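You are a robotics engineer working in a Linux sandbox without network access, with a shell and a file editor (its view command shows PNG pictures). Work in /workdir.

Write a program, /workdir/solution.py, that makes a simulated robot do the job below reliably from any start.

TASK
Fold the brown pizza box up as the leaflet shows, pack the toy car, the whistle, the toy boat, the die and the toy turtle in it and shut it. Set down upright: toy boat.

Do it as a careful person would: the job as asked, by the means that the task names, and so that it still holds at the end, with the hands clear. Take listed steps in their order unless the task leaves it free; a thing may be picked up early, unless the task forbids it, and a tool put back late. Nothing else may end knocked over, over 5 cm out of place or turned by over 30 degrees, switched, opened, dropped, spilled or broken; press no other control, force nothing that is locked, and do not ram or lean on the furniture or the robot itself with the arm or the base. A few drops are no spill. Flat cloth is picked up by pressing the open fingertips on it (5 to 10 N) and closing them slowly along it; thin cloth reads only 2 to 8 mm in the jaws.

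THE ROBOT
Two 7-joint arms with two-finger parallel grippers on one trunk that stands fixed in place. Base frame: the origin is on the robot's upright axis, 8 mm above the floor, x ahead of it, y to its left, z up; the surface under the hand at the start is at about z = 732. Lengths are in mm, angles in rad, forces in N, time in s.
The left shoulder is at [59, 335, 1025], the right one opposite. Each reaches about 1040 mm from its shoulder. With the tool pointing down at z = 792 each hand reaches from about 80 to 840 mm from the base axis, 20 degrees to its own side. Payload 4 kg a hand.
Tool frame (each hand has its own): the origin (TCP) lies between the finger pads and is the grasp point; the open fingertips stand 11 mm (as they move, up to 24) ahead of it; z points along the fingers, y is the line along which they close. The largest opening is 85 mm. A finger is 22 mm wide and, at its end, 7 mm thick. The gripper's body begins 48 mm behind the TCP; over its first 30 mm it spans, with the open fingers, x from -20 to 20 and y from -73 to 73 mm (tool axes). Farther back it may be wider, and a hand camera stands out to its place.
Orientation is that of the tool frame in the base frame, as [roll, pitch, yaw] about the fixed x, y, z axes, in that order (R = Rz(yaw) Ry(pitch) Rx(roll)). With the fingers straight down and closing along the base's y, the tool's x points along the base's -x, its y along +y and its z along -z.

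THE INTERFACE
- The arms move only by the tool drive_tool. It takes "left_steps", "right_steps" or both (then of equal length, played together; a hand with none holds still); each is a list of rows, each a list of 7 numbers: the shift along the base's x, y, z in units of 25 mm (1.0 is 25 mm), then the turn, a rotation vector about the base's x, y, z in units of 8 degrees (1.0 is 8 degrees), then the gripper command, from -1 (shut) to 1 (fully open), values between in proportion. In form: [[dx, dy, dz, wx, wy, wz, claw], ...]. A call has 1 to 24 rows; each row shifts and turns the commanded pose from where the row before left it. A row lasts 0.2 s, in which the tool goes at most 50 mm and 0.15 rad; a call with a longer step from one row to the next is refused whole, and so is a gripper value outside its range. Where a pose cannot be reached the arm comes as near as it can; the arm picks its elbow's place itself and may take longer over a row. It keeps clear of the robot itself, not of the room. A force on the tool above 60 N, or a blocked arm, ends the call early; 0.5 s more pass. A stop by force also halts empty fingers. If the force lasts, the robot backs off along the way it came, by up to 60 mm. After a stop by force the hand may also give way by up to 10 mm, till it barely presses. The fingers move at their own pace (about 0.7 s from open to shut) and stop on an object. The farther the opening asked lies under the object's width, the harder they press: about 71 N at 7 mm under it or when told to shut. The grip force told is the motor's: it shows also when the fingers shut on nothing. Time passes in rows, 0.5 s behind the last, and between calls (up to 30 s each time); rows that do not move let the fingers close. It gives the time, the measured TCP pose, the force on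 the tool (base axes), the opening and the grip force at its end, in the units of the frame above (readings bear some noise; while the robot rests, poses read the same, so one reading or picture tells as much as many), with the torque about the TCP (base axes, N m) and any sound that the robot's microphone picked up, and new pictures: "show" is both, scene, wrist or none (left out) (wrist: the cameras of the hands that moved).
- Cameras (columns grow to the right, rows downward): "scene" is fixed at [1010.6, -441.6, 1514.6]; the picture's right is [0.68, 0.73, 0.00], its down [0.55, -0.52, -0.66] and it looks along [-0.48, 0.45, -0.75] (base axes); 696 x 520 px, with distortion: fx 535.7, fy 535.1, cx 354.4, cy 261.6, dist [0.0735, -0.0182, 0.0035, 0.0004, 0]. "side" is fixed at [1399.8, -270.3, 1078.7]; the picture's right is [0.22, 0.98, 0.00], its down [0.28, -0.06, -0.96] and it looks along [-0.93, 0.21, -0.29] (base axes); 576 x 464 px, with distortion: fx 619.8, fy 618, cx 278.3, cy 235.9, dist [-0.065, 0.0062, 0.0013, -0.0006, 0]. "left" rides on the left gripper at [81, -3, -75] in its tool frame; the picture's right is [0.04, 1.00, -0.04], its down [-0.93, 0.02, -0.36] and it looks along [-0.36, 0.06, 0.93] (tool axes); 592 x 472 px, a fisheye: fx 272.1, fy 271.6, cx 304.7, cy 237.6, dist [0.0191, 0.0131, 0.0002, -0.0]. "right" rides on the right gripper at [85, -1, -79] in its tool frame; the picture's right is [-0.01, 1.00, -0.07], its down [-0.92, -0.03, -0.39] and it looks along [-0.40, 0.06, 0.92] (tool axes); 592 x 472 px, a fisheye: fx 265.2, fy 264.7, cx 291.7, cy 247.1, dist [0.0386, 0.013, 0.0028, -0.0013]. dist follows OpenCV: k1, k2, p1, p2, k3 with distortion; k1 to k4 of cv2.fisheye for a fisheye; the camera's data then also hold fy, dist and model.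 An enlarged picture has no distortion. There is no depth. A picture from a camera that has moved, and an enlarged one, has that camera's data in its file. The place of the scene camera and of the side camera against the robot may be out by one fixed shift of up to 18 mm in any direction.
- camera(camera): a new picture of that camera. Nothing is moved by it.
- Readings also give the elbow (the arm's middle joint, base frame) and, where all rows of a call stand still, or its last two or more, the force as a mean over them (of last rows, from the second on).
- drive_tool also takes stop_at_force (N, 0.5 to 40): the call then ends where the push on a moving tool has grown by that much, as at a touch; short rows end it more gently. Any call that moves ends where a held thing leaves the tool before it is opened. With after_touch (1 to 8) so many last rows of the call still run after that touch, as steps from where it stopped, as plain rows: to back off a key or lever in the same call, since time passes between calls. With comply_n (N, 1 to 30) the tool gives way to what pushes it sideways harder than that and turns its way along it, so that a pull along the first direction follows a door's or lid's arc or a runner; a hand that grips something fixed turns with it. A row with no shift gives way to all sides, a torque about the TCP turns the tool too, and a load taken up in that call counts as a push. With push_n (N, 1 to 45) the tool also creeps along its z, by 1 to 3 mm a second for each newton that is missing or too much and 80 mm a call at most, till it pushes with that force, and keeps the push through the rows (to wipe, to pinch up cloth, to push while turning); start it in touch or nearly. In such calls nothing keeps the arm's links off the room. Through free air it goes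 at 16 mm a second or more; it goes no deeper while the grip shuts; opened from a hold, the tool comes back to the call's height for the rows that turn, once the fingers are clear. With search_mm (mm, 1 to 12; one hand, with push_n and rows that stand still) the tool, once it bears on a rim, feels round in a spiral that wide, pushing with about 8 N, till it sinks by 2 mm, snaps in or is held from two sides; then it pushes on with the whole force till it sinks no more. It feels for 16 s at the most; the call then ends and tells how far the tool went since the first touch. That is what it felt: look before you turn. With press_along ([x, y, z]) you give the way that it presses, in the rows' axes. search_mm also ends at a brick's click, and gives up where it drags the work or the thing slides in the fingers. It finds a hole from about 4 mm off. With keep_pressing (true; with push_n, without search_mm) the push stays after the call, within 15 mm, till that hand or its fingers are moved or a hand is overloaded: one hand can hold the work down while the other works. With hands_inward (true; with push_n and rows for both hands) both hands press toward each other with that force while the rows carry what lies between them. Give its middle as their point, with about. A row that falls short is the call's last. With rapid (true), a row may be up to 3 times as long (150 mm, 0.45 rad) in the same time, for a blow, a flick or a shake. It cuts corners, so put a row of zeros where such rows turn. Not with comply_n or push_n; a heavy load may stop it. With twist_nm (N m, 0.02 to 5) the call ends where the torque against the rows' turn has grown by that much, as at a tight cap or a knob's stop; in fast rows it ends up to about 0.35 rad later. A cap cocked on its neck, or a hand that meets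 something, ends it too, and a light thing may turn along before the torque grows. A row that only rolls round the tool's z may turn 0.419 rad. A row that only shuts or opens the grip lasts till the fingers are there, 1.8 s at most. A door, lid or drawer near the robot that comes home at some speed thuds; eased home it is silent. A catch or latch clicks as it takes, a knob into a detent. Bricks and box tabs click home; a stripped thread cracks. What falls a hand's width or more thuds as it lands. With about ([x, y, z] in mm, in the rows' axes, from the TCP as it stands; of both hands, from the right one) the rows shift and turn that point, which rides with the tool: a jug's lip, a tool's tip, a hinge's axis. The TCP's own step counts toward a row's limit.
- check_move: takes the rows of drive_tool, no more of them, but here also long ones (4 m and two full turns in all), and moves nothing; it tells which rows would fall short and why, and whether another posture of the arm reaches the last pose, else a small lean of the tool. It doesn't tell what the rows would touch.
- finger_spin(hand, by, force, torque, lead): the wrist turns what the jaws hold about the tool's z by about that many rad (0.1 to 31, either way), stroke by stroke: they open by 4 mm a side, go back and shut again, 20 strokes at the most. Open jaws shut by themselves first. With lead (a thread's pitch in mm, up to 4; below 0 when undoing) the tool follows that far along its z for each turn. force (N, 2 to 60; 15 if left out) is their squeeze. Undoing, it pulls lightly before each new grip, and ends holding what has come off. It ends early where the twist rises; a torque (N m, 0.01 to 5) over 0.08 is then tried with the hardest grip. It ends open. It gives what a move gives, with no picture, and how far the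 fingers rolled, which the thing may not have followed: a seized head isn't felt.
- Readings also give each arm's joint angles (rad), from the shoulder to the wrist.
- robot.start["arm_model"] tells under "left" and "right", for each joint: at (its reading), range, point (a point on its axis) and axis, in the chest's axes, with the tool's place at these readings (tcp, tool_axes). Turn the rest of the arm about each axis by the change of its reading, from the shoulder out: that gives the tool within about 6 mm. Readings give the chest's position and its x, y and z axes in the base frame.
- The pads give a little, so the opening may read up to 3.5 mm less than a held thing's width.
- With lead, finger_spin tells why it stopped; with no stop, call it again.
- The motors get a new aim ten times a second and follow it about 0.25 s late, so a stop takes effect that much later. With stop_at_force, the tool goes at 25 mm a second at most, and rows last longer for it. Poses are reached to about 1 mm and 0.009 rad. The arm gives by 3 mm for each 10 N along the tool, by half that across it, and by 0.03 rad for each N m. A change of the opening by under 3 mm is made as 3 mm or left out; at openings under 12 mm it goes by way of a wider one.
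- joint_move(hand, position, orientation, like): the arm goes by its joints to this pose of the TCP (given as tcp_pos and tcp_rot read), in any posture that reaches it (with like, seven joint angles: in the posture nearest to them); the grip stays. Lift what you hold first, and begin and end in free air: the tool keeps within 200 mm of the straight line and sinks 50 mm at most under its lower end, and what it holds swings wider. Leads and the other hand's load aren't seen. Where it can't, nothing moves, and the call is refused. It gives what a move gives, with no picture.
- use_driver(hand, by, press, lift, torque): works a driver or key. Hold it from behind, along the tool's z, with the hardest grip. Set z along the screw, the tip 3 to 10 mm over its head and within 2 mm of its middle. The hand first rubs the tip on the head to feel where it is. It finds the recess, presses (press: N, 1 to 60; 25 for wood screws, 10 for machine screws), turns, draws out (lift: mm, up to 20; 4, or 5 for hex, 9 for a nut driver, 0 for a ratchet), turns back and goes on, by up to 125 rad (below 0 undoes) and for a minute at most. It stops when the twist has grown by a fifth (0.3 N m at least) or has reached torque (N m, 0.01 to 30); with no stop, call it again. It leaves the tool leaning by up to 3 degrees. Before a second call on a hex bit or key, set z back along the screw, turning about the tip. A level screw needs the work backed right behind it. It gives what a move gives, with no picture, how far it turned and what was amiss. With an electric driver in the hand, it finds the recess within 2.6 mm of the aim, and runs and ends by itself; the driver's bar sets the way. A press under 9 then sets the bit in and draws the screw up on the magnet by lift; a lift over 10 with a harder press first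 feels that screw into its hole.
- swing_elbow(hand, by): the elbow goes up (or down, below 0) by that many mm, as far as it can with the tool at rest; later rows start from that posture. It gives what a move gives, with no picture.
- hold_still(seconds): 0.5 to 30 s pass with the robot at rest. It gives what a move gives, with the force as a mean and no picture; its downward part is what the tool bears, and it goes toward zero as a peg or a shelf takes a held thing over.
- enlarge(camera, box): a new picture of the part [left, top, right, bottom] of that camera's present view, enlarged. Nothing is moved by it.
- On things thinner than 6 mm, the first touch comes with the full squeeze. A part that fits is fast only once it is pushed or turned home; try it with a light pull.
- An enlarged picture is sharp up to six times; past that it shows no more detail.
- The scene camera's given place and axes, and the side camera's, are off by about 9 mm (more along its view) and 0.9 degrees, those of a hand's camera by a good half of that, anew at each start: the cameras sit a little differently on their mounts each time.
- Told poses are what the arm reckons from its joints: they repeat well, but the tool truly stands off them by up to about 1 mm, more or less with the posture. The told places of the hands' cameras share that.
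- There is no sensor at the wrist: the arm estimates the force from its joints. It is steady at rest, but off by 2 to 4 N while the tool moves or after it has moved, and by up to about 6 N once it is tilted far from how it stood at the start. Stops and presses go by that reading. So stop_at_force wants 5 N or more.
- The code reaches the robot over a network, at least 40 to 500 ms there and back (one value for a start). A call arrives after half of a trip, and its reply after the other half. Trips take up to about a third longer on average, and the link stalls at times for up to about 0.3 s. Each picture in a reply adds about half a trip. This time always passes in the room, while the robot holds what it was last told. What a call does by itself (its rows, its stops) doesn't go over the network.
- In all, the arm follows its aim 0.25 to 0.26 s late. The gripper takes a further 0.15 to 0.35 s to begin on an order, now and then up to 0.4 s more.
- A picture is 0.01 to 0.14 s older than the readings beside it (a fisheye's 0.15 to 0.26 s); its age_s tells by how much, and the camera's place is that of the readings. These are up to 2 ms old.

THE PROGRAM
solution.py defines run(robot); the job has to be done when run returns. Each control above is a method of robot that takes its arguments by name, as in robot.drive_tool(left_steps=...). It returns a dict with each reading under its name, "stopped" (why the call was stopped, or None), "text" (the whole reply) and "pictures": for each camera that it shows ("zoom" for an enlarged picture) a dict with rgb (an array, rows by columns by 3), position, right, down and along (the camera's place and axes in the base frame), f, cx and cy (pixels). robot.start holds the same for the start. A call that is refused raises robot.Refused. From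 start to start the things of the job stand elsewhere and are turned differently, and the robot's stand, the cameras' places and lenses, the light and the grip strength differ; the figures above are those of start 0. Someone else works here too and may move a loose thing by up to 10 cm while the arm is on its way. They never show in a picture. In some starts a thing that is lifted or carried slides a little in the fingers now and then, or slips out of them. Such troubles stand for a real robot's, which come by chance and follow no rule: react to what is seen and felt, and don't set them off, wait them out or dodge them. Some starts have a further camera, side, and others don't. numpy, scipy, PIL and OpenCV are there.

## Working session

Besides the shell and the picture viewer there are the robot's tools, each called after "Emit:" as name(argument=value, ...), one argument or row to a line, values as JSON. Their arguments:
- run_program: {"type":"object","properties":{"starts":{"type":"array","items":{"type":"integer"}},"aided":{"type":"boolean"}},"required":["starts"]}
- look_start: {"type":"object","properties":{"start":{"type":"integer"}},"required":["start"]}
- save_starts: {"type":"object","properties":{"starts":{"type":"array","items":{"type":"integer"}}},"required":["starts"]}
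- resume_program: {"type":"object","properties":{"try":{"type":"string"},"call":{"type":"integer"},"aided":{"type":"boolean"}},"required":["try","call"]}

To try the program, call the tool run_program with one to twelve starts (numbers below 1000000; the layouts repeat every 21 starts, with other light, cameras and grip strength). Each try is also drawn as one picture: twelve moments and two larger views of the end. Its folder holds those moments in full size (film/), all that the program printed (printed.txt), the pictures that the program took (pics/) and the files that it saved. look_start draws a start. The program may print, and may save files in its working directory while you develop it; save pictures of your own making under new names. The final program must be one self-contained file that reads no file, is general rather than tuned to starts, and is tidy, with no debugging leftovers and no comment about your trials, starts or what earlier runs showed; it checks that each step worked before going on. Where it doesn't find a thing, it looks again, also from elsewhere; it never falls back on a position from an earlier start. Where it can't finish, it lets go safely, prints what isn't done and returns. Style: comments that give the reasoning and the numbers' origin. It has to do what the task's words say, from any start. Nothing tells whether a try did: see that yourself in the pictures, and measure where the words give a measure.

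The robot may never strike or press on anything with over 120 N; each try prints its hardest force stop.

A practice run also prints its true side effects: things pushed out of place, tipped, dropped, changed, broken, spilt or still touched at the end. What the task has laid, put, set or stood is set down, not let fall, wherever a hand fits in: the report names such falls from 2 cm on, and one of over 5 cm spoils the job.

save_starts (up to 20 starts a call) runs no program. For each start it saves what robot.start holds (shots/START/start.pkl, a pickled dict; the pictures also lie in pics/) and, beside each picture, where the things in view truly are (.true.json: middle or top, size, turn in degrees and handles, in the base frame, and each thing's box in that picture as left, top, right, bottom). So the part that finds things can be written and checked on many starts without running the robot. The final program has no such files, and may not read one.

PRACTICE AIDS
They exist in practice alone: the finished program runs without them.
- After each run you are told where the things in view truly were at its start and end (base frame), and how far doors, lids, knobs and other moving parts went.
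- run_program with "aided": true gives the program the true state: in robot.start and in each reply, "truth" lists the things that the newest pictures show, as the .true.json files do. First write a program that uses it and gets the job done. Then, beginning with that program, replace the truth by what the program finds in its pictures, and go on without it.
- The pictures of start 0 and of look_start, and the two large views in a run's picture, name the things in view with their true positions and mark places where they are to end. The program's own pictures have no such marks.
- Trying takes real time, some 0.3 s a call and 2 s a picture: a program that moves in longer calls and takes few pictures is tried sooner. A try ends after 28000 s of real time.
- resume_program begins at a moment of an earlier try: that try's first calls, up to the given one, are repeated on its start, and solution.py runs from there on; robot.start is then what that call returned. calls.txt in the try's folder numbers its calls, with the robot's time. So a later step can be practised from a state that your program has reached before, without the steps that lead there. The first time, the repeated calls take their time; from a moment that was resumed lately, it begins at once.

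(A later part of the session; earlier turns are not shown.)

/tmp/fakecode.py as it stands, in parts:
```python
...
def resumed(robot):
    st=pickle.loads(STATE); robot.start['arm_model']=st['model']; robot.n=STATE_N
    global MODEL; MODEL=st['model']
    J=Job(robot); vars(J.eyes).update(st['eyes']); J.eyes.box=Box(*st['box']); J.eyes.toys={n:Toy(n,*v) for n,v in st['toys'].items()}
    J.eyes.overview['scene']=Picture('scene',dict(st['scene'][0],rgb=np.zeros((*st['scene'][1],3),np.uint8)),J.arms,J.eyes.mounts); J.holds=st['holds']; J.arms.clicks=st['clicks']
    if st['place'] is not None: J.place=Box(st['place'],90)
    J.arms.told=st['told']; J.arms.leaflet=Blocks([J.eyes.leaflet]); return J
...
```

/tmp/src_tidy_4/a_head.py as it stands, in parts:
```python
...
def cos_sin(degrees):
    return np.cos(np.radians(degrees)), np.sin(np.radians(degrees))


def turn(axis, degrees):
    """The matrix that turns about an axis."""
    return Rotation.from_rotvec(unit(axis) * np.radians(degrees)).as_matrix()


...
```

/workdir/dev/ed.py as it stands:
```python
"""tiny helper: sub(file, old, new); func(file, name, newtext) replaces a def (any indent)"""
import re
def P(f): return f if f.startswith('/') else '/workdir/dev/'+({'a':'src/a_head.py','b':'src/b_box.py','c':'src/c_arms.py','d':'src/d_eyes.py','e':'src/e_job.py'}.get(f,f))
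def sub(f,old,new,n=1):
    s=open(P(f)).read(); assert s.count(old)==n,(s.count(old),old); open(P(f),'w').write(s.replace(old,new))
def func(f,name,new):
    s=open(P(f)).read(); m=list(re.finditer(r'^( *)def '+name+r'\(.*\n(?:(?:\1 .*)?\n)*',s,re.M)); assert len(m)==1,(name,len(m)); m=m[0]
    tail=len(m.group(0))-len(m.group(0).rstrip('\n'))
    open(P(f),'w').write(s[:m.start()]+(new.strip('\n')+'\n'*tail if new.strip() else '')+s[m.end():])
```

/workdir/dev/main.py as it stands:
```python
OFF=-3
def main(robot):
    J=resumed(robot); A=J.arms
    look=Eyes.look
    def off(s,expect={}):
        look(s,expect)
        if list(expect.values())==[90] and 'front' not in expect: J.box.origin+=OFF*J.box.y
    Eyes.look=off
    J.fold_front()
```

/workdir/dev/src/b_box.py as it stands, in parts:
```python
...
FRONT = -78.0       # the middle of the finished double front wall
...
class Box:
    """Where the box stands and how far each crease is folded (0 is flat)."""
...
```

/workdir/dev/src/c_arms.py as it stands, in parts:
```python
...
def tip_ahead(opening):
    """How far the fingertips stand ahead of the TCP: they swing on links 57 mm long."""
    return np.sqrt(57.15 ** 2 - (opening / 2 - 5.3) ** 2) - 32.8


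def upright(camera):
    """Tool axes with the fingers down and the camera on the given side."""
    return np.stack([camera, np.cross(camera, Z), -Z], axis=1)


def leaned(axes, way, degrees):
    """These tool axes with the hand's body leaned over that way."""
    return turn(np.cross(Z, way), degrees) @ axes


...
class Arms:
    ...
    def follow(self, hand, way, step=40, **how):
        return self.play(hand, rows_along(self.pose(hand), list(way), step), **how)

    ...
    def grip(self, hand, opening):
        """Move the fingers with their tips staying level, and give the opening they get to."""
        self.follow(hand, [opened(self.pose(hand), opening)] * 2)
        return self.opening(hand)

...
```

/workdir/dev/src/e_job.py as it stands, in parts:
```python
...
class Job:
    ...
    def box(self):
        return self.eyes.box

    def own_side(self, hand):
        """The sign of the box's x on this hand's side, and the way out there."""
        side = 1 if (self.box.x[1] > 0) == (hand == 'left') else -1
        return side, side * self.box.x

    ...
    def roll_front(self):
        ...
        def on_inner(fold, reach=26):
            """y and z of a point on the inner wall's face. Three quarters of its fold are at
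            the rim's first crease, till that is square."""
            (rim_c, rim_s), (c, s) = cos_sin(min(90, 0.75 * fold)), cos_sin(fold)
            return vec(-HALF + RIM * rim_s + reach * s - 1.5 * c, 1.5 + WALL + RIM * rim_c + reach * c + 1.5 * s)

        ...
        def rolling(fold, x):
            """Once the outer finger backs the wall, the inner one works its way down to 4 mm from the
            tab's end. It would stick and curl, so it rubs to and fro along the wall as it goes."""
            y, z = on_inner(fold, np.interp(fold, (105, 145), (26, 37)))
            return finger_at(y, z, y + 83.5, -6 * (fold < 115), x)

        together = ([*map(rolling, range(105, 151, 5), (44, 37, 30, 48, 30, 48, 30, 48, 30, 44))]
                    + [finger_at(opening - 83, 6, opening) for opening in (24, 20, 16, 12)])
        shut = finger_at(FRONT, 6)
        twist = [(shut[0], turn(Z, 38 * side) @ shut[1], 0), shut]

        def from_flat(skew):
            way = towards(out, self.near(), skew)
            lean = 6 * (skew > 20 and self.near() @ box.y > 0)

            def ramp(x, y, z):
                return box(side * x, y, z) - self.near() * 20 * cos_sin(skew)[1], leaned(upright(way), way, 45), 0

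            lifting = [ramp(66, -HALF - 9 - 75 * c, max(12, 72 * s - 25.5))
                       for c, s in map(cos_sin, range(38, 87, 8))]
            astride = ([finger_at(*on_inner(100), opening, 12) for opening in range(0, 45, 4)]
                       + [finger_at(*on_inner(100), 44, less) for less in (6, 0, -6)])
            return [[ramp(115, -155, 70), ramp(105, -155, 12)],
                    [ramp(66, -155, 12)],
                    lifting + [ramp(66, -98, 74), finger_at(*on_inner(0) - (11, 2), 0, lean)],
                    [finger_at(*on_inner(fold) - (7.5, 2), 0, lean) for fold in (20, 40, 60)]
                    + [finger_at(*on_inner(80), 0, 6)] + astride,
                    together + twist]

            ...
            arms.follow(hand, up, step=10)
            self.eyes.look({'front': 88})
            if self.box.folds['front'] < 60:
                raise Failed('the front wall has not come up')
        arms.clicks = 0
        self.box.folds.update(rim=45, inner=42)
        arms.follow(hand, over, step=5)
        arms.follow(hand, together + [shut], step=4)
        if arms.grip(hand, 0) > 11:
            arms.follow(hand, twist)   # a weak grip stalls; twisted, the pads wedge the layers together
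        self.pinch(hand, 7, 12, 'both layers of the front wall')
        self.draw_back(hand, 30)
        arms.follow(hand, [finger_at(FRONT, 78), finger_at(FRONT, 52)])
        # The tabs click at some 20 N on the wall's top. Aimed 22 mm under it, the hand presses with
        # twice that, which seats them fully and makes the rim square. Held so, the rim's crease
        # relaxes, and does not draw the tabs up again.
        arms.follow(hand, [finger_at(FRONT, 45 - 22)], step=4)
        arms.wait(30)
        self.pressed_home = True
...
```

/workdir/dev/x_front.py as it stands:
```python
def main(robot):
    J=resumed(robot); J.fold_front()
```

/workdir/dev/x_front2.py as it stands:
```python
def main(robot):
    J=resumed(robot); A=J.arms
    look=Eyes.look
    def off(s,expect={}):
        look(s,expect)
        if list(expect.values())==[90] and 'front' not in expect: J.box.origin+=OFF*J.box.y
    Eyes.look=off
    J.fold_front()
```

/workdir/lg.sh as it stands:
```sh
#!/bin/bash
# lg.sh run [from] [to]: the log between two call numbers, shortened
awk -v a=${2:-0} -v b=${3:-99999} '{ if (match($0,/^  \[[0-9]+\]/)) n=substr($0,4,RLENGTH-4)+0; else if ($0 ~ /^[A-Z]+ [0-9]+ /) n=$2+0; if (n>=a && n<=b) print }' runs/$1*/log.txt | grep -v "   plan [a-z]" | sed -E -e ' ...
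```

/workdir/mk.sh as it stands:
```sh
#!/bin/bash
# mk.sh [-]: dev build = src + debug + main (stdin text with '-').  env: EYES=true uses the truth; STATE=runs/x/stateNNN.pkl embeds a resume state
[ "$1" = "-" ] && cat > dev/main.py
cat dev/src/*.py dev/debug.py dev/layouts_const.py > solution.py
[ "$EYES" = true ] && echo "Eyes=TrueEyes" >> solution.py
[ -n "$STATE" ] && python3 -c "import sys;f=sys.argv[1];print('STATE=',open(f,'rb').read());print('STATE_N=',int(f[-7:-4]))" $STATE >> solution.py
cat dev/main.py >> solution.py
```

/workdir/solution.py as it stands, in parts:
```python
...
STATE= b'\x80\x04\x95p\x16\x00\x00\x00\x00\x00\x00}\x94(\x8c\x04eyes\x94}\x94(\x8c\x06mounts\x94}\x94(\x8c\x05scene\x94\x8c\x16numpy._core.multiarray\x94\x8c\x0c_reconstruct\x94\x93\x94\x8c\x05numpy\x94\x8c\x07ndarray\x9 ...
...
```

Emit:
resume_program(
  try="085_start7363",
  call=147,
  aided=true,
)

```text
start 7363: the program ran to its end; ended at 342 s after 42 calls; force stops 0; side effects: none; picture: runs/097_start7363/film.png
truly, at the start (base frame, mm): brown pizza box middle [568.0, -135.0, 740.0], turned -62.0 degrees; toy car middle [459.0, 4.0, 750.0], turned -21.0 degrees; brown pizza box inside top [569.0, -134.0, 742.0], turned -62.0 degrees; whistle middle [337.0, -33.0, 748.0], turned -134.0 degrees; toy boat middle [854.0, 75.0, 753.0], turned 43.0 degrees; die middle [668.0, 110.0, 752.0], turned -169.0 degrees; toy turtle middle [886.0, 31.0, 748.0], turned -19.0 degrees; box leaflet middle [592.0, 229.0, 871.0], turned 7.0 degrees; brown pizza box right front ear middle [524.0, -274.0, 740.0], turned to -0.0 degrees (shut 90.0, open 0.0); brown pizza box wall top middle [456.0, -194.0, 740.0], turned to 0.0 degrees (shut 90.0, open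 0.0); brown pizza box front wall middle [478.0, -183.0, 740.0], turned to -0.0 degrees (shut 90.0, open 0.0); brown pizza box inner wall middle [436.0, -205.0, 740.0], turned to 0.0 degrees (shut 90.0, open 0.0); brown pizza box right side middle [616.0, -225.0, 740.0], turned to 0.0 degrees (shut 90.0, open 0.0); brown pizza box left front ear middle [428.0, -94.0, 740.0], turned to -0.0 degrees (shut 90.0, open 0.0); brown pizza box left side middle [519.0, -45.0, 740.0], turned to 0.0 degrees (shut 90.0, open 0.0); brown pizza box left back ear middle [609.0, 3.0, 740.0], turned to 0.0 degrees (shut 90.0, open 0.0)
truly, at the end (base frame, mm): brown pizza box middle [570.0, -137.0, 740.0], turned -64.0 degrees; toy car middle [459.0, 4.0, 750.0], turned -21.0 degrees; brown pizza box inside top [572.0, -137.0, 742.0], turned -64.0 degrees; whistle middle [337.0, -33.0, 748.0], turned -134.0 degrees; toy boat middle [854.0, 75.0, 753.0], turned 43.0 degrees; die middle [668.0, 110.0, 752.0], turned -169.0 degrees; toy turtle middle [886.0, 31.0, 748.0], turned -19.0 degrees; brown pizza box wall top middle [500.0, -172.0, 781.0], turned to 94.6 degrees (shut 90.0, open 0.0); brown pizza box left side middle [534.0, -64.0, 761.0], turned to 90.1 degrees (shut 90.0, open 0.0); brown pizza box right front ear middle [525.0, -222.0, 761.0], turned to 89.5 degrees (shut 90.0, open 0.0); brown pizza box left back ear middle [614.0, -51.0, 761.0], turned to 90.4 degrees (shut 90.0, open 0.0); brown pizza box front wall middle [497.0, -174.0, 761.0], turned to 89.3 degrees (shut 90.0, open 0.0); brown pizza box inner wall middle [503.0, -171.0, 760.0], turned to 84.4 degrees (shut 90.0, open 0.0); brown pizza box right side middle [607.0, -210.0, 761.0], turned to 89.8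 degrees (shut 90.0, open 0.0); brown pizza box left front ear middle [475.0, -122.0, 761.0], turned to 89.5 degrees (shut 90.0, open 0.0); brown pizza box back wall middle [662.0, -92.0, 740.0], turned to -0.2 degrees (shut 90.0, open 0.0)
truly, parts that move: brown pizza box right front ear turns from 90 (shut) to 0 (open) degrees: -0 at the start, -0 to 92.6 on the way, 89.5 at the end; brown pizza box wall top turns from 90 (shut) to 0 (open) degrees: 0 at the start, 0 to 98.5 on the way, 94.6 at the end; brown pizza box front wall turns from 90 (shut) to 0 (open) degrees: -0 at the start, -0 to 90.6 on the way, 89.3 at the end; brown pizza box inner wall turns from 90 (shut) to 0 (open) degrees: 0 at the start, 0 to 108.6 on the way, 84.4 at the end; brown pizza box right side turns from 90 (shut) to 0 (open) degrees: 0 at the start, 0 to 90.1 on the way, 89.8 at the end; brown pizza box left front ear turns from 90 (shut) to 0 (open) degrees: -0 at the start, -0 to 90 on the way, 89.5 at the end; brown pizza box left side turns from 90 (shut) to 0 (open) degrees: 0 at the start, 0 to 91.2 on the way, 90.1 at the end; brown pizza box left back ear turns from 90 (shut) to 0 (open) degrees: 0 at the start, 0 to 90.5 on the way, 90.4 at the end
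```

```bash
cd /workdir; ./lg.sh 097_start7363 168 200 | cut -c1-150 | head -16; (echo OFF=-3; cat dev/x_front2.py) | STATE=runs/085_start7363/state147.pkl ./mk.sh -
```

```text
LOOK 171 274s cpu1 [570.7 -137.3 738.6] -63.2 ag[56.] err[-0.3 -0.3] -0.2 fr=94/90 
 [173] roll_front<fold_front r [42.1 -67.2 38.4] err [-0.3 0.3 -0.7] F [1.3 0.4 0.9] g 44.5 box[571, -137, 740] -63 t0 fr=88 ri=92 in=8
 [175] roll_front<fold_front r [38.5 -73. 12.3] err [-3.8 1.6 6.3] F [-5.2 -2. 14.3] g 16.0 box[573, -137, 740] -63 t0 fr=89 ri=76 in=93
 [176] roll_front<fold_front r [38.8 -75.9 12. ] err [-3.6 -1.4 6. ] F [-5.5 -5.6 15.8] g 9.6 box[573, -137, 740] -63 t0 fr=90 ri=72 in=109
 [177] pinch<roll_front r [38.9 -75.6 11.9] err [-3.4 -1.1 5.9] F [-4.4 -5.7 15.6] g 9.6 box[573, -137, 740] -63 t0 fr=90 ri=72 in=108
 [178] draw_back<roll_front r [42.7 -73.8 4.7] err [0.4 0.7 -1.3] F [1.7 0.4 -0.4] g 30.4 box[570, -137, 740] -63 t0 fr=89 ri=78 in=101
 [179] draw_back<roll_front r [51.1 -74.3 75.1] err [0.2 0.3 -0.4] F [1.4 0.8 -2. ] g 30.4 box[570, -137, 740] -63 t0 fr=89 ri=78 in=100
 [180] roll_front<fold_front r [42.2 -73.7 51.4] err [-0.2 0.8 -0.6] F [1.1 1.3 0.5] g 0.0 box[570, -137, 740] -64 t0 fr=89 ri=79 in=100
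 ! heard: click, click
 [181] roll_front<fold_front r [43.1 -68. 38. ] err [0.8 6.5 15. ] F [0.5 2.5 25.9] g 0.0 box[569, -138, 740] -64 t0 fr=89 ri=95 in=84
 [183] roll_front<fold_front r [42.1 -74.1 94.4] err [-0.2 0.5 -0.6] F [0.3 0.5 -1.9] g 0.0 box[570, -137, 740] -64 t0 fr=89 ri=95 in=84
 [184] draw_back<let_go l [-81.3 30.3 13. ] err [0.7 -0.3 -1. ] F [0.2 -0.4 0.5] g 14.8 box[570, -137, 740] -64 t0 fr=89 ri=95 in=84
 [185] draw_back<let_go l [-81.7 30.3 83.6] err [0.3 -0.3 -0.4] F [-0.5 -0.6 -0.5] g 14.8 box[570, -137, 740] -64 t0 fr=89 ri=95 in=84
LOOK 189 341s cpu1 [570.1 -136.6 738.6] -63.9 ag[61.] err[0.1 0.4] 0.1 fr=92/89 
```

Emit:
resume_program(
  try="085_start7363",
  call=147,
  aided=true,
)

```text
start 7363: the program ran to its end; ended at 423 s after 91 calls; force stops 0; side effects: none; picture: runs/098_start7363/film.png
truly, at the start (base frame, mm): brown pizza box middle [568.0, -135.0, 740.0], turned -62.0 degrees; toy car middle [459.0, 4.0, 750.0], turned -21.0 degrees; brown pizza box inside top [569.0, -134.0, 742.0], turned -62.0 degrees; whistle middle [337.0, -33.0, 748.0], turned -134.0 degrees; toy boat middle [854.0, 75.0, 753.0], turned 43.0 degrees; die middle [668.0, 110.0, 752.0], turned -169.0 degrees; toy turtle middle [886.0, 31.0, 748.0], turned -19.0 degrees; box leaflet middle [592.0, 229.0, 871.0], turned 7.0 degrees; brown pizza box right front ear middle [524.0, -274.0, 740.0], turned to -0.0 degrees (shut 90.0, open 0.0); brown pizza box wall top middle [456.0, -194.0, 740.0], turned to 0.0 degrees (shut 90.0, open 0.0); brown pizza box front wall middle [478.0, -183.0, 740.0], turned to -0.0 degrees (shut 90.0, open 0.0); brown pizza box inner wall middle [436.0, -205.0, 740.0], turned to 0.0 degrees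 (shut 90.0, open 0.0); brown pizza box right side middle [616.0, -225.0, 740.0], turned to 0.0 degrees (shut 90.0, open 0.0); brown pizza box left front ear middle [428.0, -94.0, 740.0], turned to -0.0 degrees (shut 90.0, open 0.0); brown pizza box left side middle [519.0, -45.0, 740.0], turned to 0.0 degrees (shut 90.0, open 0.0); brown pizza box left back ear middle [609.0, 3.0, 740.0], turned to 0.0 degrees (shut 90.0, open 0.0)
truly, at the end (base frame, mm): brown pizza box middle [569.0, -137.0, 740.0], turned -64.0 degrees; toy car middle [459.0, 4.0, 750.0], turned -21.0 degrees; brown pizza box inside top [571.0, -136.0, 742.0], turned -64.0 degrees; whistle middle [337.0, -33.0, 748.0], turned -134.0 degrees; toy boat middle [854.0, 75.0, 753.0], turned 43.0 degrees; die middle [668.0, 110.0, 752.0], turned -169.0 degrees; toy turtle middle [886.0, 31.0, 748.0], turned -19.0 degrees; brown pizza box wall top middle [498.0, -172.0, 781.0], turned to 91.4 degrees (shut 90.0, open 0.0); brown pizza box left side middle [533.0, -64.0, 761.0], turned to 89.8 degrees (shut 90.0, open 0.0); brown pizza box right front ear middle [523.0, -222.0, 761.0], turned to 89.5 degrees (shut 90.0, open 0.0); brown pizza box left back ear middle [614.0, -51.0, 761.0], turned to 90.4 degrees (shut 90.0, open 0.0); brown pizza box front wall middle [496.0, -173.0, 761.0], turned to 89.3 degrees (shut 90.0, open 0.0); brown pizza box inner wall middle [502.0, -170.0, 761.0], turned to 87.6 degrees (shut 90.0, open 0.0); brown pizza box right side middle [605.0, -211.0, 761.0], turned to 89.4 degrees (shut 90.0, open 0.0); brown pizza box left front ear middle [474.0, -121.0, 761.0], turned to 89.5 degrees (shut 90.0, open 0.0); brown pizza box back wall middle [661.0, -92.0, 740.0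], turned to -0.1 degrees (shut 90.0, open 0.0)
truly, parts that move: brown pizza box right front ear turns from 90 (shut) to 0 (open) degrees: -0 at the start, -0 to 93.8 on the way, 89.5 at the end; brown pizza box wall top turns from 90 (shut) to 0 (open) degrees: 0 at the start, 0 to 98.7 on the way, 91.4 at the end; brown pizza box front wall turns from 90 (shut) to 0 (open) degrees: -0 at the start, -0 to 90.8 on the way, 89.3 at the end; brown pizza box inner wall turns from 90 (shut) to 0 (open) degrees: 0 at the start, 0 to 109.4 on the way, 87.6 at the end; brown pizza box right side turns from 90 (shut) to 0 (open) degrees: 0 at the start, 0 to 90.2 on the way, 89.4 at the end; brown pizza box left front ear turns from 90 (shut) to 0 (open) degrees: -0 at the start, -0 to 91.1 on the way, 89.5 at the end; brown pizza box left side turns from 90 (shut) to 0 (open) degrees: 0 at the start, 0 to 91.2 on the way, 89.8 at the end; brown pizza box left back ear turns from 90 (shut) to 0 (open) degrees: 0 at the start, 0 to 90.5 on the way, 90.4 at the end
```

```bash
cd /workdir; ./lg.sh 098_start7363 168 200 | cut -c1-150 | head -14; cat dev/x_front.py | STATE=runs/071_start3005/state148.pkl ./mk.sh -
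```

```text
LOOK 171 275s cpu2 [570.3 -135.9 738.6] -63.3 ag[60.] err[-0.7 1.1] -0.3 fr=90/84 
 [173] roll_front<fold_front r [43.7 -74.4 39.2] err [-0.4 0.7 0. ] F [-0.5 0.6 2.5] g 44.9 box[572, -137, 740] -63 t0 fr=91 ri=90 in=8 fe+=93
 [175] roll_front<fold_front r [39.9 -70.9 18.2] err [-4.1 11.2 12.2] F [-5.5 8.5 18.8] g 30.8 box[569, -138, 740] -63 t0 fr=90 ri=99 in=55
 [176] roll_front<fold_front r [40. -71. 18.2] err [-4.1 11.2 12.2] F [-5.4 8.3 18.7] g 30.8 box[569, -138, 740] -63 t0 fr=90 ri=99 in=55
 [177] roll_front<fold_front r [43.1 -70.5 20.5] err [-0.9 11.6 14.5] F [-0. 5.9 23.7] g 19.6 box[573, -137, 740] -62 t0 fr=90 ri=98 in=57
 [178] pinch<roll_front r [43.1 -70.7 20.5] err [-0.9 11.4 14.5] F [-0.1 5.4 23.8] g 19.2 box[573, -137, 740] -62 t0 fr=90 ri=98 in=57
RETRY roll_front () the right hand did not get hold of both layers of the front wall roll_front:1648 > pinch:1245
 [179] draw_back<clear_hands r [44.5 -76.7 11.4] err [0.4 5.5 5.4] F [-0.7 5.2 9.9] g 36.0 box[573, -137, 740] -62 t0 fr=88 ri=97 in=60
 [180] draw_back<clear_hands r [52.5 -81.1 75.6] err [-0.1 1.1 0.1] F [0.6 1.8 -2.6] g 35.2 box[570, -137, 740] -64 t0 fr=52 ri=58 in=32 s+=87 fe+=84 
 [181] draw_back<let_go l [-80.4 29.9 13.3] err [0.3 -0.3 -0.7] F [-0.6 -0.9 1.2] g 14.8 box[570, -138, 740] -63 t0 fr=52 ri=58 in=32 s+=87 fe+=84 s-=
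 [182] draw_back<let_go l [-80. 30. 83.4] err [0.7 -0.2 -0.6] F [0.1 -0.9 -0.7] g 14.8 box[570, -138, 740] -63 t0 fr=52 ri=58 in=32 s+=87 fe+=84 s-=85
 [183] hover<park l [-396.1 8.4 318.5] err [2.1 -1.1 -1.5] F [-0.8 -1.2 1.4] g 0.0 box[570, -138, 740] -63 t0 fr=52 ri=58 in=32 s+=87 fe+=84 s-=85 fe-
 [184] hover<park l [-399.4 9.9 320.7] err [-1.2 0.4 0.7] F [-0. -0.7 0.8] g 0.0 box[570, -138, 740] -63 t0 fr=52 ri=58 in=32 s+=87 fe+=84 s-=85 fe-=8
 [185] hover<park r [240.8 -254.8 249.6] err [0.1 1. -0.4] F [-0.1 1.5 -0.4] g 0.0 box[570, -138, 740] -63 t0 fr=52 ri=58 in=32 s+=87 fe+=84 fe-=83
```

```bash
cd /workdir
cat > dev/x_roll2.py <<'E'
def main(robot):
    J=resumed(robot); A=arms=J.arms; hand='right'
    J.eyes.box=Box(*pickle.loads(STATE)['box'])
    box,(side,out)=J.box,J.own_side(hand); box.origin=box.origin-3*box.y
    def finger_at(y, z, opening=0, lean=0, x=44):
        c, s = cos_sin(lean)
        return (box(side * x, y - c * opening / 2, z + s * opening / 2),
                leaned(leaned(upright(out), out, 7), box.y, lean), opening)
    shut=finger_at(FRONT,6)
    A.told['right']=shut[0]-shut[1][:,2]*tip_ahead(0),shut[1],0
    for _ in range(3):
        if arms.grip(hand,0)<11: break
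        arms.grip(hand,44)
        arms.follow(hand,[shut]*3)
E
cat dev/x_roll2.py | STATE=runs/098_start7363/state161.pkl ./mk.sh -
```

```text
(no output)
```

Emit:
resume_program(
  try="098_start7363",
  call=175,
  aided=true,
)

```text
start 7363: the program ran to its end; ended at 308 s after 9 calls; force stops 0; side effects: toy box front is still touched; toy box inner is still touched; toy box left side is still touched; picture: runs/099_start7363/film.png
truly, at the start (base frame, mm): brown pizza box middle [568.0, -135.0, 740.0], turned -62.0 degrees; toy car middle [459.0, 4.0, 750.0], turned -21.0 degrees; brown pizza box inside top [569.0, -134.0, 742.0], turned -62.0 degrees; whistle middle [337.0, -33.0, 748.0], turned -134.0 degrees; toy boat middle [854.0, 75.0, 753.0], turned 43.0 degrees; die middle [668.0, 110.0, 752.0], turned -169.0 degrees; toy turtle middle [886.0, 31.0, 748.0], turned -19.0 degrees; box leaflet middle [592.0, 229.0, 871.0], turned 7.0 degrees; brown pizza box right front ear middle [524.0, -274.0, 740.0], turned to -0.0 degrees (shut 90.0, open 0.0); brown pizza box wall top middle [456.0, -194.0, 740.0], turned to 0.0 degrees (shut 90.0, open 0.0); brown pizza box front wall middle [478.0, -183.0, 740.0], turned to -0.0 degrees (shut 90.0, open 0.0); brown pizza box inner wall middle [436.0, -205.0, 740.0], turned to 0.0 degrees (shut 90.0, open 0.0); brown pizza box right side middle [616.0, -225.0, 740.0], turned to 0.0 degrees (shut 90.0, open 0.0); brown pizza box left front ear middle [428.0, -94.0, 740.0], turned to -0.0 degrees (shut 90.0, open 0.0); brown pizza box left side middle [519.0, -45.0, 740.0], turned to 0.0 degrees (shut 90.0, open 0.0); brown pizza box left back ear middle [609.0, 3.0, 740.0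], turned to 0.0 degrees (shut 90.0, open 0.0)
truly, at the end (base frame, mm): brown pizza box middle [569.0, -138.0, 740.0], turned -64.0 degrees; toy car middle [459.0, 4.0, 750.0], turned -21.0 degrees; brown pizza box inside top [570.0, -137.0, 742.0], turned -64.0 degrees; whistle middle [337.0, -33.0, 748.0], turned -134.0 degrees; toy boat middle [854.0, 75.0, 753.0], turned 43.0 degrees; die middle [668.0, 110.0, 752.0], turned -169.0 degrees; toy turtle middle [886.0, 31.0, 748.0], turned -19.0 degrees; brown pizza box right front ear middle [522.0, -222.0, 761.0], turned to 89.5 degrees (shut 90.0, open 0.0); brown pizza box left side middle [534.0, -64.0, 761.0], turned to 89.7 degrees (shut 90.0, open 0.0); brown pizza box inner wall middle [502.0, -170.0, 763.0], turned to 107.6 degrees (shut 90.0, open 0.0); brown pizza box front wall middle [495.0, -173.0, 761.0], turned to 89.7 degrees (shut 90.0, open 0.0); brown pizza box wall top middle [498.0, -172.0, 782.0], turned to 69.8 degrees (shut 90.0, open 0.0); brown pizza box left back ear middle [614.0, -51.0, 761.0], turned to 90.4 degrees (shut 90.0, open 0.0); brown pizza box right side middle [604.0, -212.0, 761.0], turned to 88.6 degrees (shut 90.0, open 0.0); brown pizza box left front ear middle [474.0, -121.0, 761.0], turned to 89.5 degrees (shut 90.0, open 0.0); brown pizza box back wall middle [661.0, -93.0, 740.0], turned to -0.0 degrees (shut 90.0, open 0.0)
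truly, parts that move: brown pizza box right front ear turns from 90 (shut) to 0 (open) degrees: -0 at the start, -0 to 93.8 on the way, 89.5 at the end; brown pizza box wall top turns from 90 (shut) to 0 (open) degrees: 0 at the start, 0 to 98.7 on the way, 69.8 at the end; brown pizza box front wall turns from 90 (shut) to 0 (open) degrees: -0 at the start, -0 to 90.6 on the way, 89.7 at the end; brown pizza box inner wall turns from 90 (shut) to 0 (open) degrees: 0 at the start, 0 to 107.6 on the way, 107.6 at the end; brown pizza box right side turns from 90 (shut) to 0 (open) degrees: 0 at the start, 0 to 90.2 on the way, 88.6 at the end; brown pizza box left front ear turns from 90 (shut) to 0 (open) degrees: -0 at the start, -0 to 90 on the way, 89.5 at the end; brown pizza box left side turns from 90 (shut) to 0 (open) degrees: 0 at the start, 0 to 91.2 on the way, 89.7 at the end; brown pizza box left back ear turns from 90 (shut) to 0 (open) degrees: 0 at the start, 0 to 90.5 on the way, 90.4 at the end
```

```bash
cd /workdir; ./lg.sh 099_start7363 | cut -c1-150 | head -14
```

```text
 [162] r [39.9 -66.8 18.2] err [-4.1 11.2 12.2] F [-5.5 8.3 18.7] g 30.8 box[569, -138, 740] -63 t0 fr=90 ri=99 in=55
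 [163] r [40.8 -71.3 12.4] err [-3.2 6.7 6.4] F [-3.8 6.8 9.2] g 49.7 box[570, -138, 740] -63 t0 fr=90 ri=98 in=57
 [164] r [41.6 -69.7 13.1] err [-2.4 8.3 7.1] F [-4.1 8.2 6.6] g 36.4 box[567, -141, 740] -64 t0 fr=90 ri=98 in=58
 [165] r [41.5 -70. 13.1] err [-2.5 8. 7.1] F [-4.2 7.8 6.2] g 36.0 box[567, -141, 740] -64 t0 fr=89 ri=98 in=59
 [166] r [42.6 -74. 9.6] err [-1.4 4. 3.6] F [-1.9 4.4 5. ] g 48.0 box[567, -141, 740] -64 t0 fr=88 ri=97 in=60
 [167] r [42.8 -70.3 12.1] err [-1.2 7.7 6.1] F [0.1 8.7 7. ] g 33.1 box[567, -141, 740] -64 t0 fr=88 ri=97 in=60
 [168] r [42.8 -70.3 12.1] err [-1.2 7.7 6.1] F [-0. 8.5 6.9] g 33.1 box[567, -141, 740] -64 t0 fr=88 ri=97 in=60
 [169] r [43.7 -75.8 8.4] err [-0.3 2.2 2.4] F [0.8 1.7 3.3] g 45.6 box[568, -139, 740] -64 t0 fr=88 ri=97 in=60
 [170] r [43.5 -75.9 6.5] err [-0.5 2.1 0.5] F [-1.4 1.2 -0.1] g 13.7 box[568, -138, 740] -65 t0 fr=89 ri=71 in=103
```

```bash
cd /workdir/dev && python3 - <<'E'
from ed import *
sub('e','''            astride = ([finger_at(*on_inner(100), opening, 12) for opening in range(0, 45, 4)]
                       + [finger_at(*on_inner(100), 44, less) for less in (6, 0, -6)])
''','''            astride = ([finger_at(*on_inner(100, 30), opening, 12) for opening in range(0, 49, 4)]
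                       + [finger_at(*on_inner(100, 30), 48, less) for less in (6, 0, -6)])
''')
sub('e','''[finger_at(*on_inner(80), 0, 6)] + astride''','''[finger_at(*on_inner(80, 28), 0, 6)] + astride''')
sub('e','''np.interp(fold, (105, 145), (26, 37))''','''np.interp(fold, (105, 145), (30, 37))''')
sub('e','''        twist = [(shut[0], turn(Z, 38 * side) @ shut[1], 0), shut]
''','''        # A weak grip may stall. Opened past the tab's end, the inner finger drops and bites lower;
        # twisted, the pads wedge the layers together.
        lower = [finger_at(-46, 6, 40)] * 4 + together[-4:] + [shut]
        twist = [(shut[0], turn(Z, 38 * side) @ shut[1], 0), shut]
''')
sub('e','''        if arms.grip(hand, 0) > 11:
            arms.follow(hand, twist)   # a weak grip stalls; twisted, the pads wedge the layers together
''','''        for remedy in 2 * [lower, twist]:
            if arms.grip(hand, 0) < 11:
                break
            arms.follow(hand, remedy, step=4)
''')
E
cd ..; (echo OFF=-5; cat dev/x_front2.py) | STATE=runs/085_start7363/state147.pkl ./mk.sh -
```

```text
(no output)
```

Emit:
resume_program(
  try="085_start7363",
  call=147,
  aided=true,
)

```text
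start 7363: the program ran to its end; ended at 344 s after 43 calls; force stops 0; side effects: none; picture: runs/100_start7363/film.png
truly, at the start (base frame, mm): brown pizza box middle [568.0, -135.0, 740.0], turned -62.0 degrees; toy car middle [459.0, 4.0, 750.0], turned -21.0 degrees; brown pizza box inside top [569.0, -134.0, 742.0], turned -62.0 degrees; whistle middle [337.0, -33.0, 748.0], turned -134.0 degrees; toy boat middle [854.0, 75.0, 753.0], turned 43.0 degrees; die middle [668.0, 110.0, 752.0], turned -169.0 degrees; toy turtle middle [886.0, 31.0, 748.0], turned -19.0 degrees; box leaflet middle [592.0, 229.0, 871.0], turned 7.0 degrees; brown pizza box right front ear middle [524.0, -274.0, 740.0], turned to -0.0 degrees (shut 90.0, open 0.0); brown pizza box wall top middle [456.0, -194.0, 740.0], turned to 0.0 degrees (shut 90.0, open 0.0); brown pizza box front wall middle [478.0, -183.0, 740.0], turned to -0.0 degrees (shut 90.0, open 0.0); brown pizza box inner wall middle [436.0, -205.0, 740.0], turned to 0.0 degrees (shut 90.0, open 0.0); brown pizza box right side middle [616.0, -225.0, 740.0], turned to 0.0 degrees (shut 90.0, open 0.0); brown pizza box left front ear middle [428.0, -94.0, 740.0], turned to -0.0 degrees (shut 90.0, open 0.0); brown pizza box left side middle [519.0, -45.0, 740.0], turned to 0.0 degrees (shut 90.0, open 0.0); brown pizza box left back ear middle [609.0, 3.0, 740.0], turned to 0.0 degrees (shut 90.0, open 0.0)
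truly, at the end (base frame, mm): brown pizza box middle [570.0, -136.0, 740.0], turned -63.0 degrees; toy car middle [459.0, 4.0, 750.0], turned -21.0 degrees; brown pizza box inside top [571.0, -135.0, 742.0], turned -63.0 degrees; whistle middle [337.0, -33.0, 748.0], turned -134.0 degrees; toy boat middle [854.0, 75.0, 753.0], turned 43.0 degrees; die middle [668.0, 110.0, 752.0], turned -169.0 degrees; toy turtle middle [886.0, 31.0, 748.0], turned -19.0 degrees; brown pizza box wall top middle [499.0, -171.0, 782.0], turned to 84.5 degrees (shut 90.0, open 0.0); brown pizza box left side middle [533.0, -63.0, 761.0], turned to 89.9 degrees (shut 90.0, open 0.0); brown pizza box right front ear middle [525.0, -221.0, 761.0], turned to 89.5 degrees (shut 90.0, open 0.0); brown pizza box left back ear middle [614.0, -49.0, 761.0], turned to 90.4 degrees (shut 90.0, open 0.0); brown pizza box inner wall middle [503.0, -169.0, 762.0], turned to 94.4 degrees (shut 90.0, open 0.0); brown pizza box front wall middle [497.0, -172.0, 761.0], turned to 89.3 degrees (shut 90.0, open 0.0); brown pizza box right side middle [606.0, -209.0, 761.0], turned to 88.8 degrees (shut 90.0, open 0.0); brown pizza box left front ear middle [475.0, -121.0, 761.0], turned to 89.5 degrees (shut 90.0, open 0.0); brown pizza box back wall middle [661.0, -90.0, 740.0], turned to -0.0 degrees (shut 90.0, open 0.0)
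truly, parts that move: brown pizza box right front ear turns from 90 (shut) to 0 (open) degrees: -0 at the start, -0 to 95.3 on the way, 89.5 at the end; brown pizza box wall top turns from 90 (shut) to 0 (open) degrees: 0 at the start, 0 to 98.4 on the way, 84.5 at the end; brown pizza box front wall turns from 90 (shut) to 0 (open) degrees: -0 at the start, -0 to 90.8 on the way, 89.3 at the end; brown pizza box inner wall turns from 90 (shut) to 0 (open) degrees: 0 at the start, 0 to 107 on the way, 94.4 at the end; brown pizza box right side turns from 90 (shut) to 0 (open) degrees: 0 at the start, 0 to 90 on the way, 88.8 at the end; brown pizza box left front ear turns from 90 (shut) to 0 (open) degrees: -0 at the start, -0 to 91.1 on the way, 89.5 at the end; brown pizza box left side turns from 90 (shut) to 0 (open) degrees: 0 at the start, 0 to 91.3 on the way, 89.9 at the end; brown pizza box left back ear turns from 90 (shut) to 0 (open) degrees: 0 at the start, 0 to 90.5 on the way, 90.4 at the end
```

```bash
cd /workdir; ./lg.sh 100_start7363 168 200 | cut -c1-150 | head -18
```

```text
 [168] roll_front<fold_front r [43.1 -93.4 72. ] err [-0.9 0.6 -1.5] F [0.2 -0.1 -1.9] g 0.0 box[571, -136, 741] -63 t0 fr=83 ri=5 in=4 s+=84
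LOOK 172 275s cpu2 [571. -135.6 738.6] -62.9 ag[57.] err[-0. -0.6] 0.1 fr=88/83 
 [174] roll_front<fold_front r [41.7 -74.7 38.3] err [-0.2 0.8 0.1] F [0.1 0.3 1.6] g 48.4 box[571, -135, 740] -62 t0 fr=91 ri=90 in=8
 [176] roll_front<fold_front r [39.7 -80.4 9.6] err [-2.1 4.1 3.6] F [-1.2 5.9 8.4] g 14.8 box[568, -138, 740] -64 t0 fr=89 ri=73 in=98
 [177] roll_front<fold_front r [40. -82.3 8.9] err [-1.9 2.2 2.9] F [-2. 1.2 10.1] g 9.6 box[568, -138, 740] -64 t0 fr=90 ri=73 in=107
 [178] pinch<roll_front r [40.1 -82.2 8.9] err [-1.7 2.3 2.9] F [-2.4 1.5 9.9] g 9.6 box[568, -138, 740] -64 t0 fr=90 ri=73 in=107
 [179] draw_back<roll_front r [42. -84.1 4.5] err [0.2 0.4 -1.5] F [2.4 0. 0.5] g 30.4 box[570, -135, 740] -63 t0 fr=89 ri=78 in=100
 [180] draw_back<roll_front r [50.1 -83.8 74.1] err [-0.3 0.8 -1.4] F [0.1 0.8 -3.3] g 30.4 box[570, -136, 740] -63 t0 fr=89 ri=79 in=100
 [181] roll_front<fold_front r [41.6 -84.1 51.5] err [-0.3 0.4 -0.5] F [1.9 4.3 -1.2] g 0.0 box[570, -136, 740] -63 t0 fr=89 ri=80 in=99
 ! heard: click, click
 [182] roll_front<fold_front r [41.2 -82.6 44.1] err [-0.6 1.8 21.1] F [-1.6 -9.6 42.6] g 0.0 box[570, -136, 740] -63 t0 fr=91 ri=82 in=97
 [184] roll_front<fold_front r [41.8 -84. 94.6] err [-0.1 0.5 -0.4] F [1.8 1.2 -2.1] g 0.0 box[570, -136, 740] -63 t0 fr=89 ri=84 in=94
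 [185] draw_back<let_go l [-81.8 30.4 13.7] err [-1.3 0.4 -0.3] F [-0.4 -1.5 -0.3] g 14.8 box[570, -136, 740] -63 t0 fr=89 ri=84 in=94
 [186] draw_back<let_go l [-82.3 30.3 83.8] err [-1.7 0.3 -0.2] F [0.1 -2. -1.1] g 14.8 box[570, -136, 740] -63 t0 fr=89 ri=84 in=94
LOOK 190 344s cpu1 [569.9 -135.2 738.6] -63.7 ag[64.] err[-0.1 0.8] -0.7 fr=92/89 
```

```bash
cd /workdir; python3 - <<'E'
s=open('dev/x_roll2.py').read()
s=s[:s.index('    for _ in range(3)')]+'''    lower=[finger_at(-46,6,40)]*4+[finger_at(o-83,6,o) for o in (24,20,16,12)]+[shut]
    twist = [(shut[0], turn(Z, 38 * side) @ shut[1], 0), shut]
    for remedy in 2*[lower,twist]:
        if arms.grip(hand,0)<11: break
        arms.follow(hand,remedy,step=4)
    arms.grip(hand,0)
'''
open('dev/x_roll2.py','w').write(s)
E
cat dev/x_roll2.py | STATE=runs/098_start7363/state161.pkl ./mk.sh -
```

```text
(no output)
```

Emit:
resume_program(
  try="098_start7363",
  call=175,
  aided=true,
)

```text
start 7363: the program ran to its end; ended at 303 s after 4 calls; force stops 0; side effects: toy box front is still touched; toy box inner is still touched; toy box left side is still touched; picture: runs/101_start7363/film.png
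truly, at the start (base frame, mm): brown pizza box middle [568.0, -135.0, 740.0], turned -62.0 degrees; toy car middle [459.0, 4.0, 750.0], turned -21.0 degrees; brown pizza box inside top [569.0, -134.0, 742.0], turned -62.0 degrees; whistle middle [337.0, -33.0, 748.0], turned -134.0 degrees; toy boat middle [854.0, 75.0, 753.0], turned 43.0 degrees; die middle [668.0, 110.0, 752.0], turned -169.0 degrees; toy turtle middle [886.0, 31.0, 748.0], turned -19.0 degrees; box leaflet middle [592.0, 229.0, 871.0], turned 7.0 degrees; brown pizza box right front ear middle [524.0, -274.0, 740.0], turned to -0.0 degrees (shut 90.0, open 0.0); brown pizza box wall top middle [456.0, -194.0, 740.0], turned to 0.0 degrees (shut 90.0, open 0.0); brown pizza box front wall middle [478.0, -183.0, 740.0], turned to -0.0 degrees (shut 90.0, open 0.0); brown pizza box inner wall middle [436.0, -205.0, 740.0], turned to 0.0 degrees (shut 90.0, open 0.0); brown pizza box right side middle [616.0, -225.0, 740.0], turned to 0.0 degrees (shut 90.0, open 0.0); brown pizza box left front ear middle [428.0, -94.0, 740.0], turned to -0.0 degrees (shut 90.0, open 0.0); brown pizza box left side middle [519.0, -45.0, 740.0], turned to 0.0 degrees (shut 90.0, open 0.0); brown pizza box left back ear middle [609.0, 3.0, 740.0], turned to 0.0 degrees (shut 90.0, open 0.0)
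truly, at the end (base frame, mm): brown pizza box middle [569.0, -138.0, 740.0], turned -64.0 degrees; toy car middle [459.0, 4.0, 750.0], turned -21.0 degrees; brown pizza box inside top [570.0, -137.0, 742.0], turned -64.0 degrees; whistle middle [337.0, -33.0, 748.0], turned -134.0 degrees; toy boat middle [854.0, 75.0, 753.0], turned 43.0 degrees; die middle [668.0, 110.0, 752.0], turned -169.0 degrees; toy turtle middle [886.0, 31.0, 748.0], turned -19.0 degrees; brown pizza box right front ear middle [523.0, -223.0, 761.0], turned to 89.6 degrees (shut 90.0, open 0.0); brown pizza box left side middle [533.0, -65.0, 761.0], turned to 89.9 degrees (shut 90.0, open 0.0); brown pizza box inner wall middle [501.0, -171.0, 763.0], turned to 109.1 degrees (shut 90.0, open 0.0); brown pizza box front wall middle [496.0, -174.0, 761.0], turned to 89.9 degrees (shut 90.0, open 0.0); brown pizza box wall top middle [499.0, -172.0, 782.0], turned to 71.0 degrees (shut 90.0, open 0.0); brown pizza box left back ear middle [614.0, -51.0, 761.0], turned to 90.4 degrees (shut 90.0, open 0.0); brown pizza box right side middle [605.0, -211.0, 761.0], turned to 88.9 degrees (shut 90.0, open 0.0); brown pizza box left front ear middle [474.0, -122.0, 761.0], turned to 89.6 degrees (shut 90.0, open 0.0); brown pizza box back wall middle [661.0, -93.0, 740.0], turned to -0.1 degrees (shut 90.0, open 0.0)
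truly, parts that move: brown pizza box right front ear turns from 90 (shut) to 0 (open) degrees: -0 at the start, -0 to 89.6 on the way, 89.6 at the end; brown pizza box wall top turns from 90 (shut) to 0 (open) degrees: 0 at the start, 0 to 98.7 on the way, 71 at the end; brown pizza box front wall turns from 90 (shut) to 0 (open) degrees: -0 at the start, -0 to 90.5 on the way, 89.9 at the end; brown pizza box inner wall turns from 90 (shut) to 0 (open) degrees: 0 at the start, 0 to 109.2 on the way, 109.1 at the end; brown pizza box right side turns from 90 (shut) to 0 (open) degrees: 0 at the start, 0 to 90.2 on the way, 88.9 at the end; brown pizza box left front ear turns from 90 (shut) to 0 (open) degrees: -0 at the start, -0 to 89.9 on the way, 89.6 at the end; brown pizza box left side turns from 90 (shut) to 0 (open) degrees: 0 at the start, 0 to 90 on the way, 89.9 at the end; brown pizza box left back ear turns from 90 (shut) to 0 (open) degrees: 0 at the start, 0 to 90.4 on the way, 90.4 at the end
```

```bash
cd /workdir; ./lg.sh 101_start7363 | cut -c1-150 | head -14; (echo OFF=4; cat dev/x_front2.py) | STATE=runs/085_start7363/state147.pkl ./mk.sh -
```

```text
 [162] r [39.9 -66.8 18.2] err [-4.1 11.2 12.2] F [-5.5 8.3 18.6] g 30.8 box[569, -138, 740] -63 t0 fr=90 ri=99 in=55
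 [163] r [43.8 -77. 6.3] err [-0.2 1. 0.3] F [1.5 1.2 1.8] g 9.2 box[569, -138, 740] -64 t0 fr=90 ri=71 in=109
 [164] r [43.7 -76.8 6.3] err [-0.3 1.2 0.3] F [0.3 3.2 1.1] g 9.2 box[569, -138, 740] -64 t0 fr=90 ri=71 in=109
 [165] r [43.7 -76.8 6.3] err [-0.3 1.2 0.3] F [0.3 3.1 1.1] g 9.2 box[569, -138, 740] -64 t0 fr=90 ri=71 in=109
```

Emit:
resume_program(
  try="085_start7363",
  call=147,
  aided=true,
)

```text
start 7363: the program ran to its end; ended at 451 s after 109 calls; force stops 0; side effects: none; picture: runs/102_start7363/film.png
truly, at the start (base frame, mm): brown pizza box middle [568.0, -135.0, 740.0], turned -62.0 degrees; toy car middle [459.0, 4.0, 750.0], turned -21.0 degrees; brown pizza box inside top [569.0, -134.0, 742.0], turned -62.0 degrees; whistle middle [337.0, -33.0, 748.0], turned -134.0 degrees; toy boat middle [854.0, 75.0, 753.0], turned 43.0 degrees; die middle [668.0, 110.0, 752.0], turned -169.0 degrees; toy turtle middle [886.0, 31.0, 748.0], turned -19.0 degrees; box leaflet middle [592.0, 229.0, 871.0], turned 7.0 degrees; brown pizza box right front ear middle [524.0, -274.0, 740.0], turned to -0.0 degrees (shut 90.0, open 0.0); brown pizza box wall top middle [456.0, -194.0, 740.0], turned to 0.0 degrees (shut 90.0, open 0.0); brown pizza box front wall middle [478.0, -183.0, 740.0], turned to -0.0 degrees (shut 90.0, open 0.0); brown pizza box inner wall middle [436.0, -205.0, 740.0], turned to 0.0 degrees (shut 90.0, open 0.0); brown pizza box right side middle [616.0, -225.0, 740.0], turned to 0.0 degrees (shut 90.0, open 0.0); brown pizza box left front ear middle [428.0, -94.0, 740.0], turned to -0.0 degrees (shut 90.0, open 0.0); brown pizza box left side middle [519.0, -45.0, 740.0], turned to 0.0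 degrees (shut 90.0, open 0.0); brown pizza box left back ear middle [609.0, 3.0, 740.0], turned to 0.0 degrees (shut 90.0, open 0.0)
truly, at the end (base frame, mm): brown pizza box middle [569.0, -136.0, 740.0], turned -64.0 degrees; toy car middle [459.0, 4.0, 750.0], turned -21.0 degrees; brown pizza box inside top [571.0, -136.0, 742.0], turned -64.0 degrees; whistle middle [337.0, -33.0, 748.0], turned -134.0 degrees; toy boat middle [854.0, 75.0, 753.0], turned 43.0 degrees; die middle [668.0, 110.0, 752.0], turned -169.0 degrees; toy turtle middle [886.0, 31.0, 748.0], turned -19.0 degrees; box leaflet middle [592.0, 229.0, 871.0], turned 7.0 degrees; brown pizza box right front ear middle [522.0, -224.0, 762.0], turned to 84.5 degrees (shut 90.0, open 0.0); brown pizza box wall top middle [473.0, -184.0, 776.0], turned to 36.3 degrees (shut 90.0, open 0.0); brown pizza box inner wall middle [490.0, -176.0, 787.0], turned to 70.3 degrees (shut 90.0, open 0.0); folded orange t-shirt middle [425.0, 450.0, 770.0], turned 98.0 degrees; brown pizza box front wall middle [485.0, -178.0, 757.0], turned to 52.0 degrees (shut 90.0, open 0.0); brown pizza box right side middle [606.0, -211.0, 761.0], turned to 86.8 degrees (shut 90.0, open 0.0); folded orange t-shirt middle [416.0, 444.0, 749.0], turned 95.0 degrees; brown pizza box left front ear middle [471.0, -121.0, 763.0], turned to 83.4 degrees (shut 90.0, open 0.0)
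truly, parts that move: brown pizza box right front ear turns from 90 (shut) to 0 (open) degrees: -0 at the start, -0 to 108.4 on the way, 84.5 at the end; brown pizza box wall top turns from 90 (shut) to 0 (open) degrees: 0 at the start, 0 to 98.5 on the way, 36.3 at the end; brown pizza box front wall turns from 90 (shut) to 0 (open) degrees: -0 at the start, -0 to 90.7 on the way, 52 at the end; brown pizza box inner wall turns from 90 (shut) to 0 (open) degrees: 0 at the start, 0 to 120.8 on the way, 70.3 at the end; brown pizza box right side turns from 90 (shut) to 0 (open) degrees: 0 at the start, 0 to 92.4 on the way, 86.8 at the end; brown pizza box left front ear turns from 90 (shut) to 0 (open) degrees: -0 at the start, -0 to 90 on the way, 83.4 at the end; brown pizza box left side turns from 90 (shut) to 0 (open) degrees: 0 at the start, 0 to 91.2 on the way, 84.6 at the end; brown pizza box left back ear turns from 90 (shut) to 0 (open) degrees: 0 at the start, 0 to 90.5 on the way, 90.4 at the end
```

```bash
cd /workdir; ./lg.sh 102_start7363 168 200 | cut -c1-150 | head -8
```

```text
 [168] roll_front<fold_front r [43.4 -93.5 73.1] err [-0.6 0.5 -0.4] F [2.4 0.3 -1.4] g 0.0 box[570, -136, 741] -63 t0 fr=89 ri=5 in=4 s+=84
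LOOK 172 276s cpu1 [570.1 -134.1 738.6] -63.1 ag[59.] err[-0.9 0.9] -0.1 fr=94/89 
 [174] roll_front<fold_front r [43.9 -66.2 38.9] err [-0.1 0.4 0.7] F [-0. 2.8 2.6] g 48.4 box[570, -136, 741] -63 t0 fr=89 ri=89 in=8
 ! stopped in row 7 (right hand): the held thing left the tool; the commanded pose is now the measured one
 [177] roll_front<fold_front r [39.7 -72.9 12.8] err [-4.3 2.7 6.8] F [-4.9 0. 14.6] g 18.5 box[572, -135, 740] -63 t0 fr=89 ri=82 in=82
 [178] roll_front<fold_front r [39.7 -73.3 12.8] err [-4.2 2.2 6.8] F [-5.4 -0.4 14.6] g 17.6 box[572, -135, 740] -63 t0 fr=89 ri=80 in=86
 [179] roll_front<fold_front r [44.2 -73.1 6.3] err [0.2 2.4 0.3] F [-1.1 5.6 -1.6] g 36.0 box[568, -139, 741] -64 t1 fr=85 ri=44 in=97
 [180] roll_front<fold_front r [44.2 -73.1 6.3] err [0.2 2.4 0.3] F [-1. 5.5 -1.5] g 35.6 box[568, -139, 741] -64 t1 fr=85 ri=43 in=99
```

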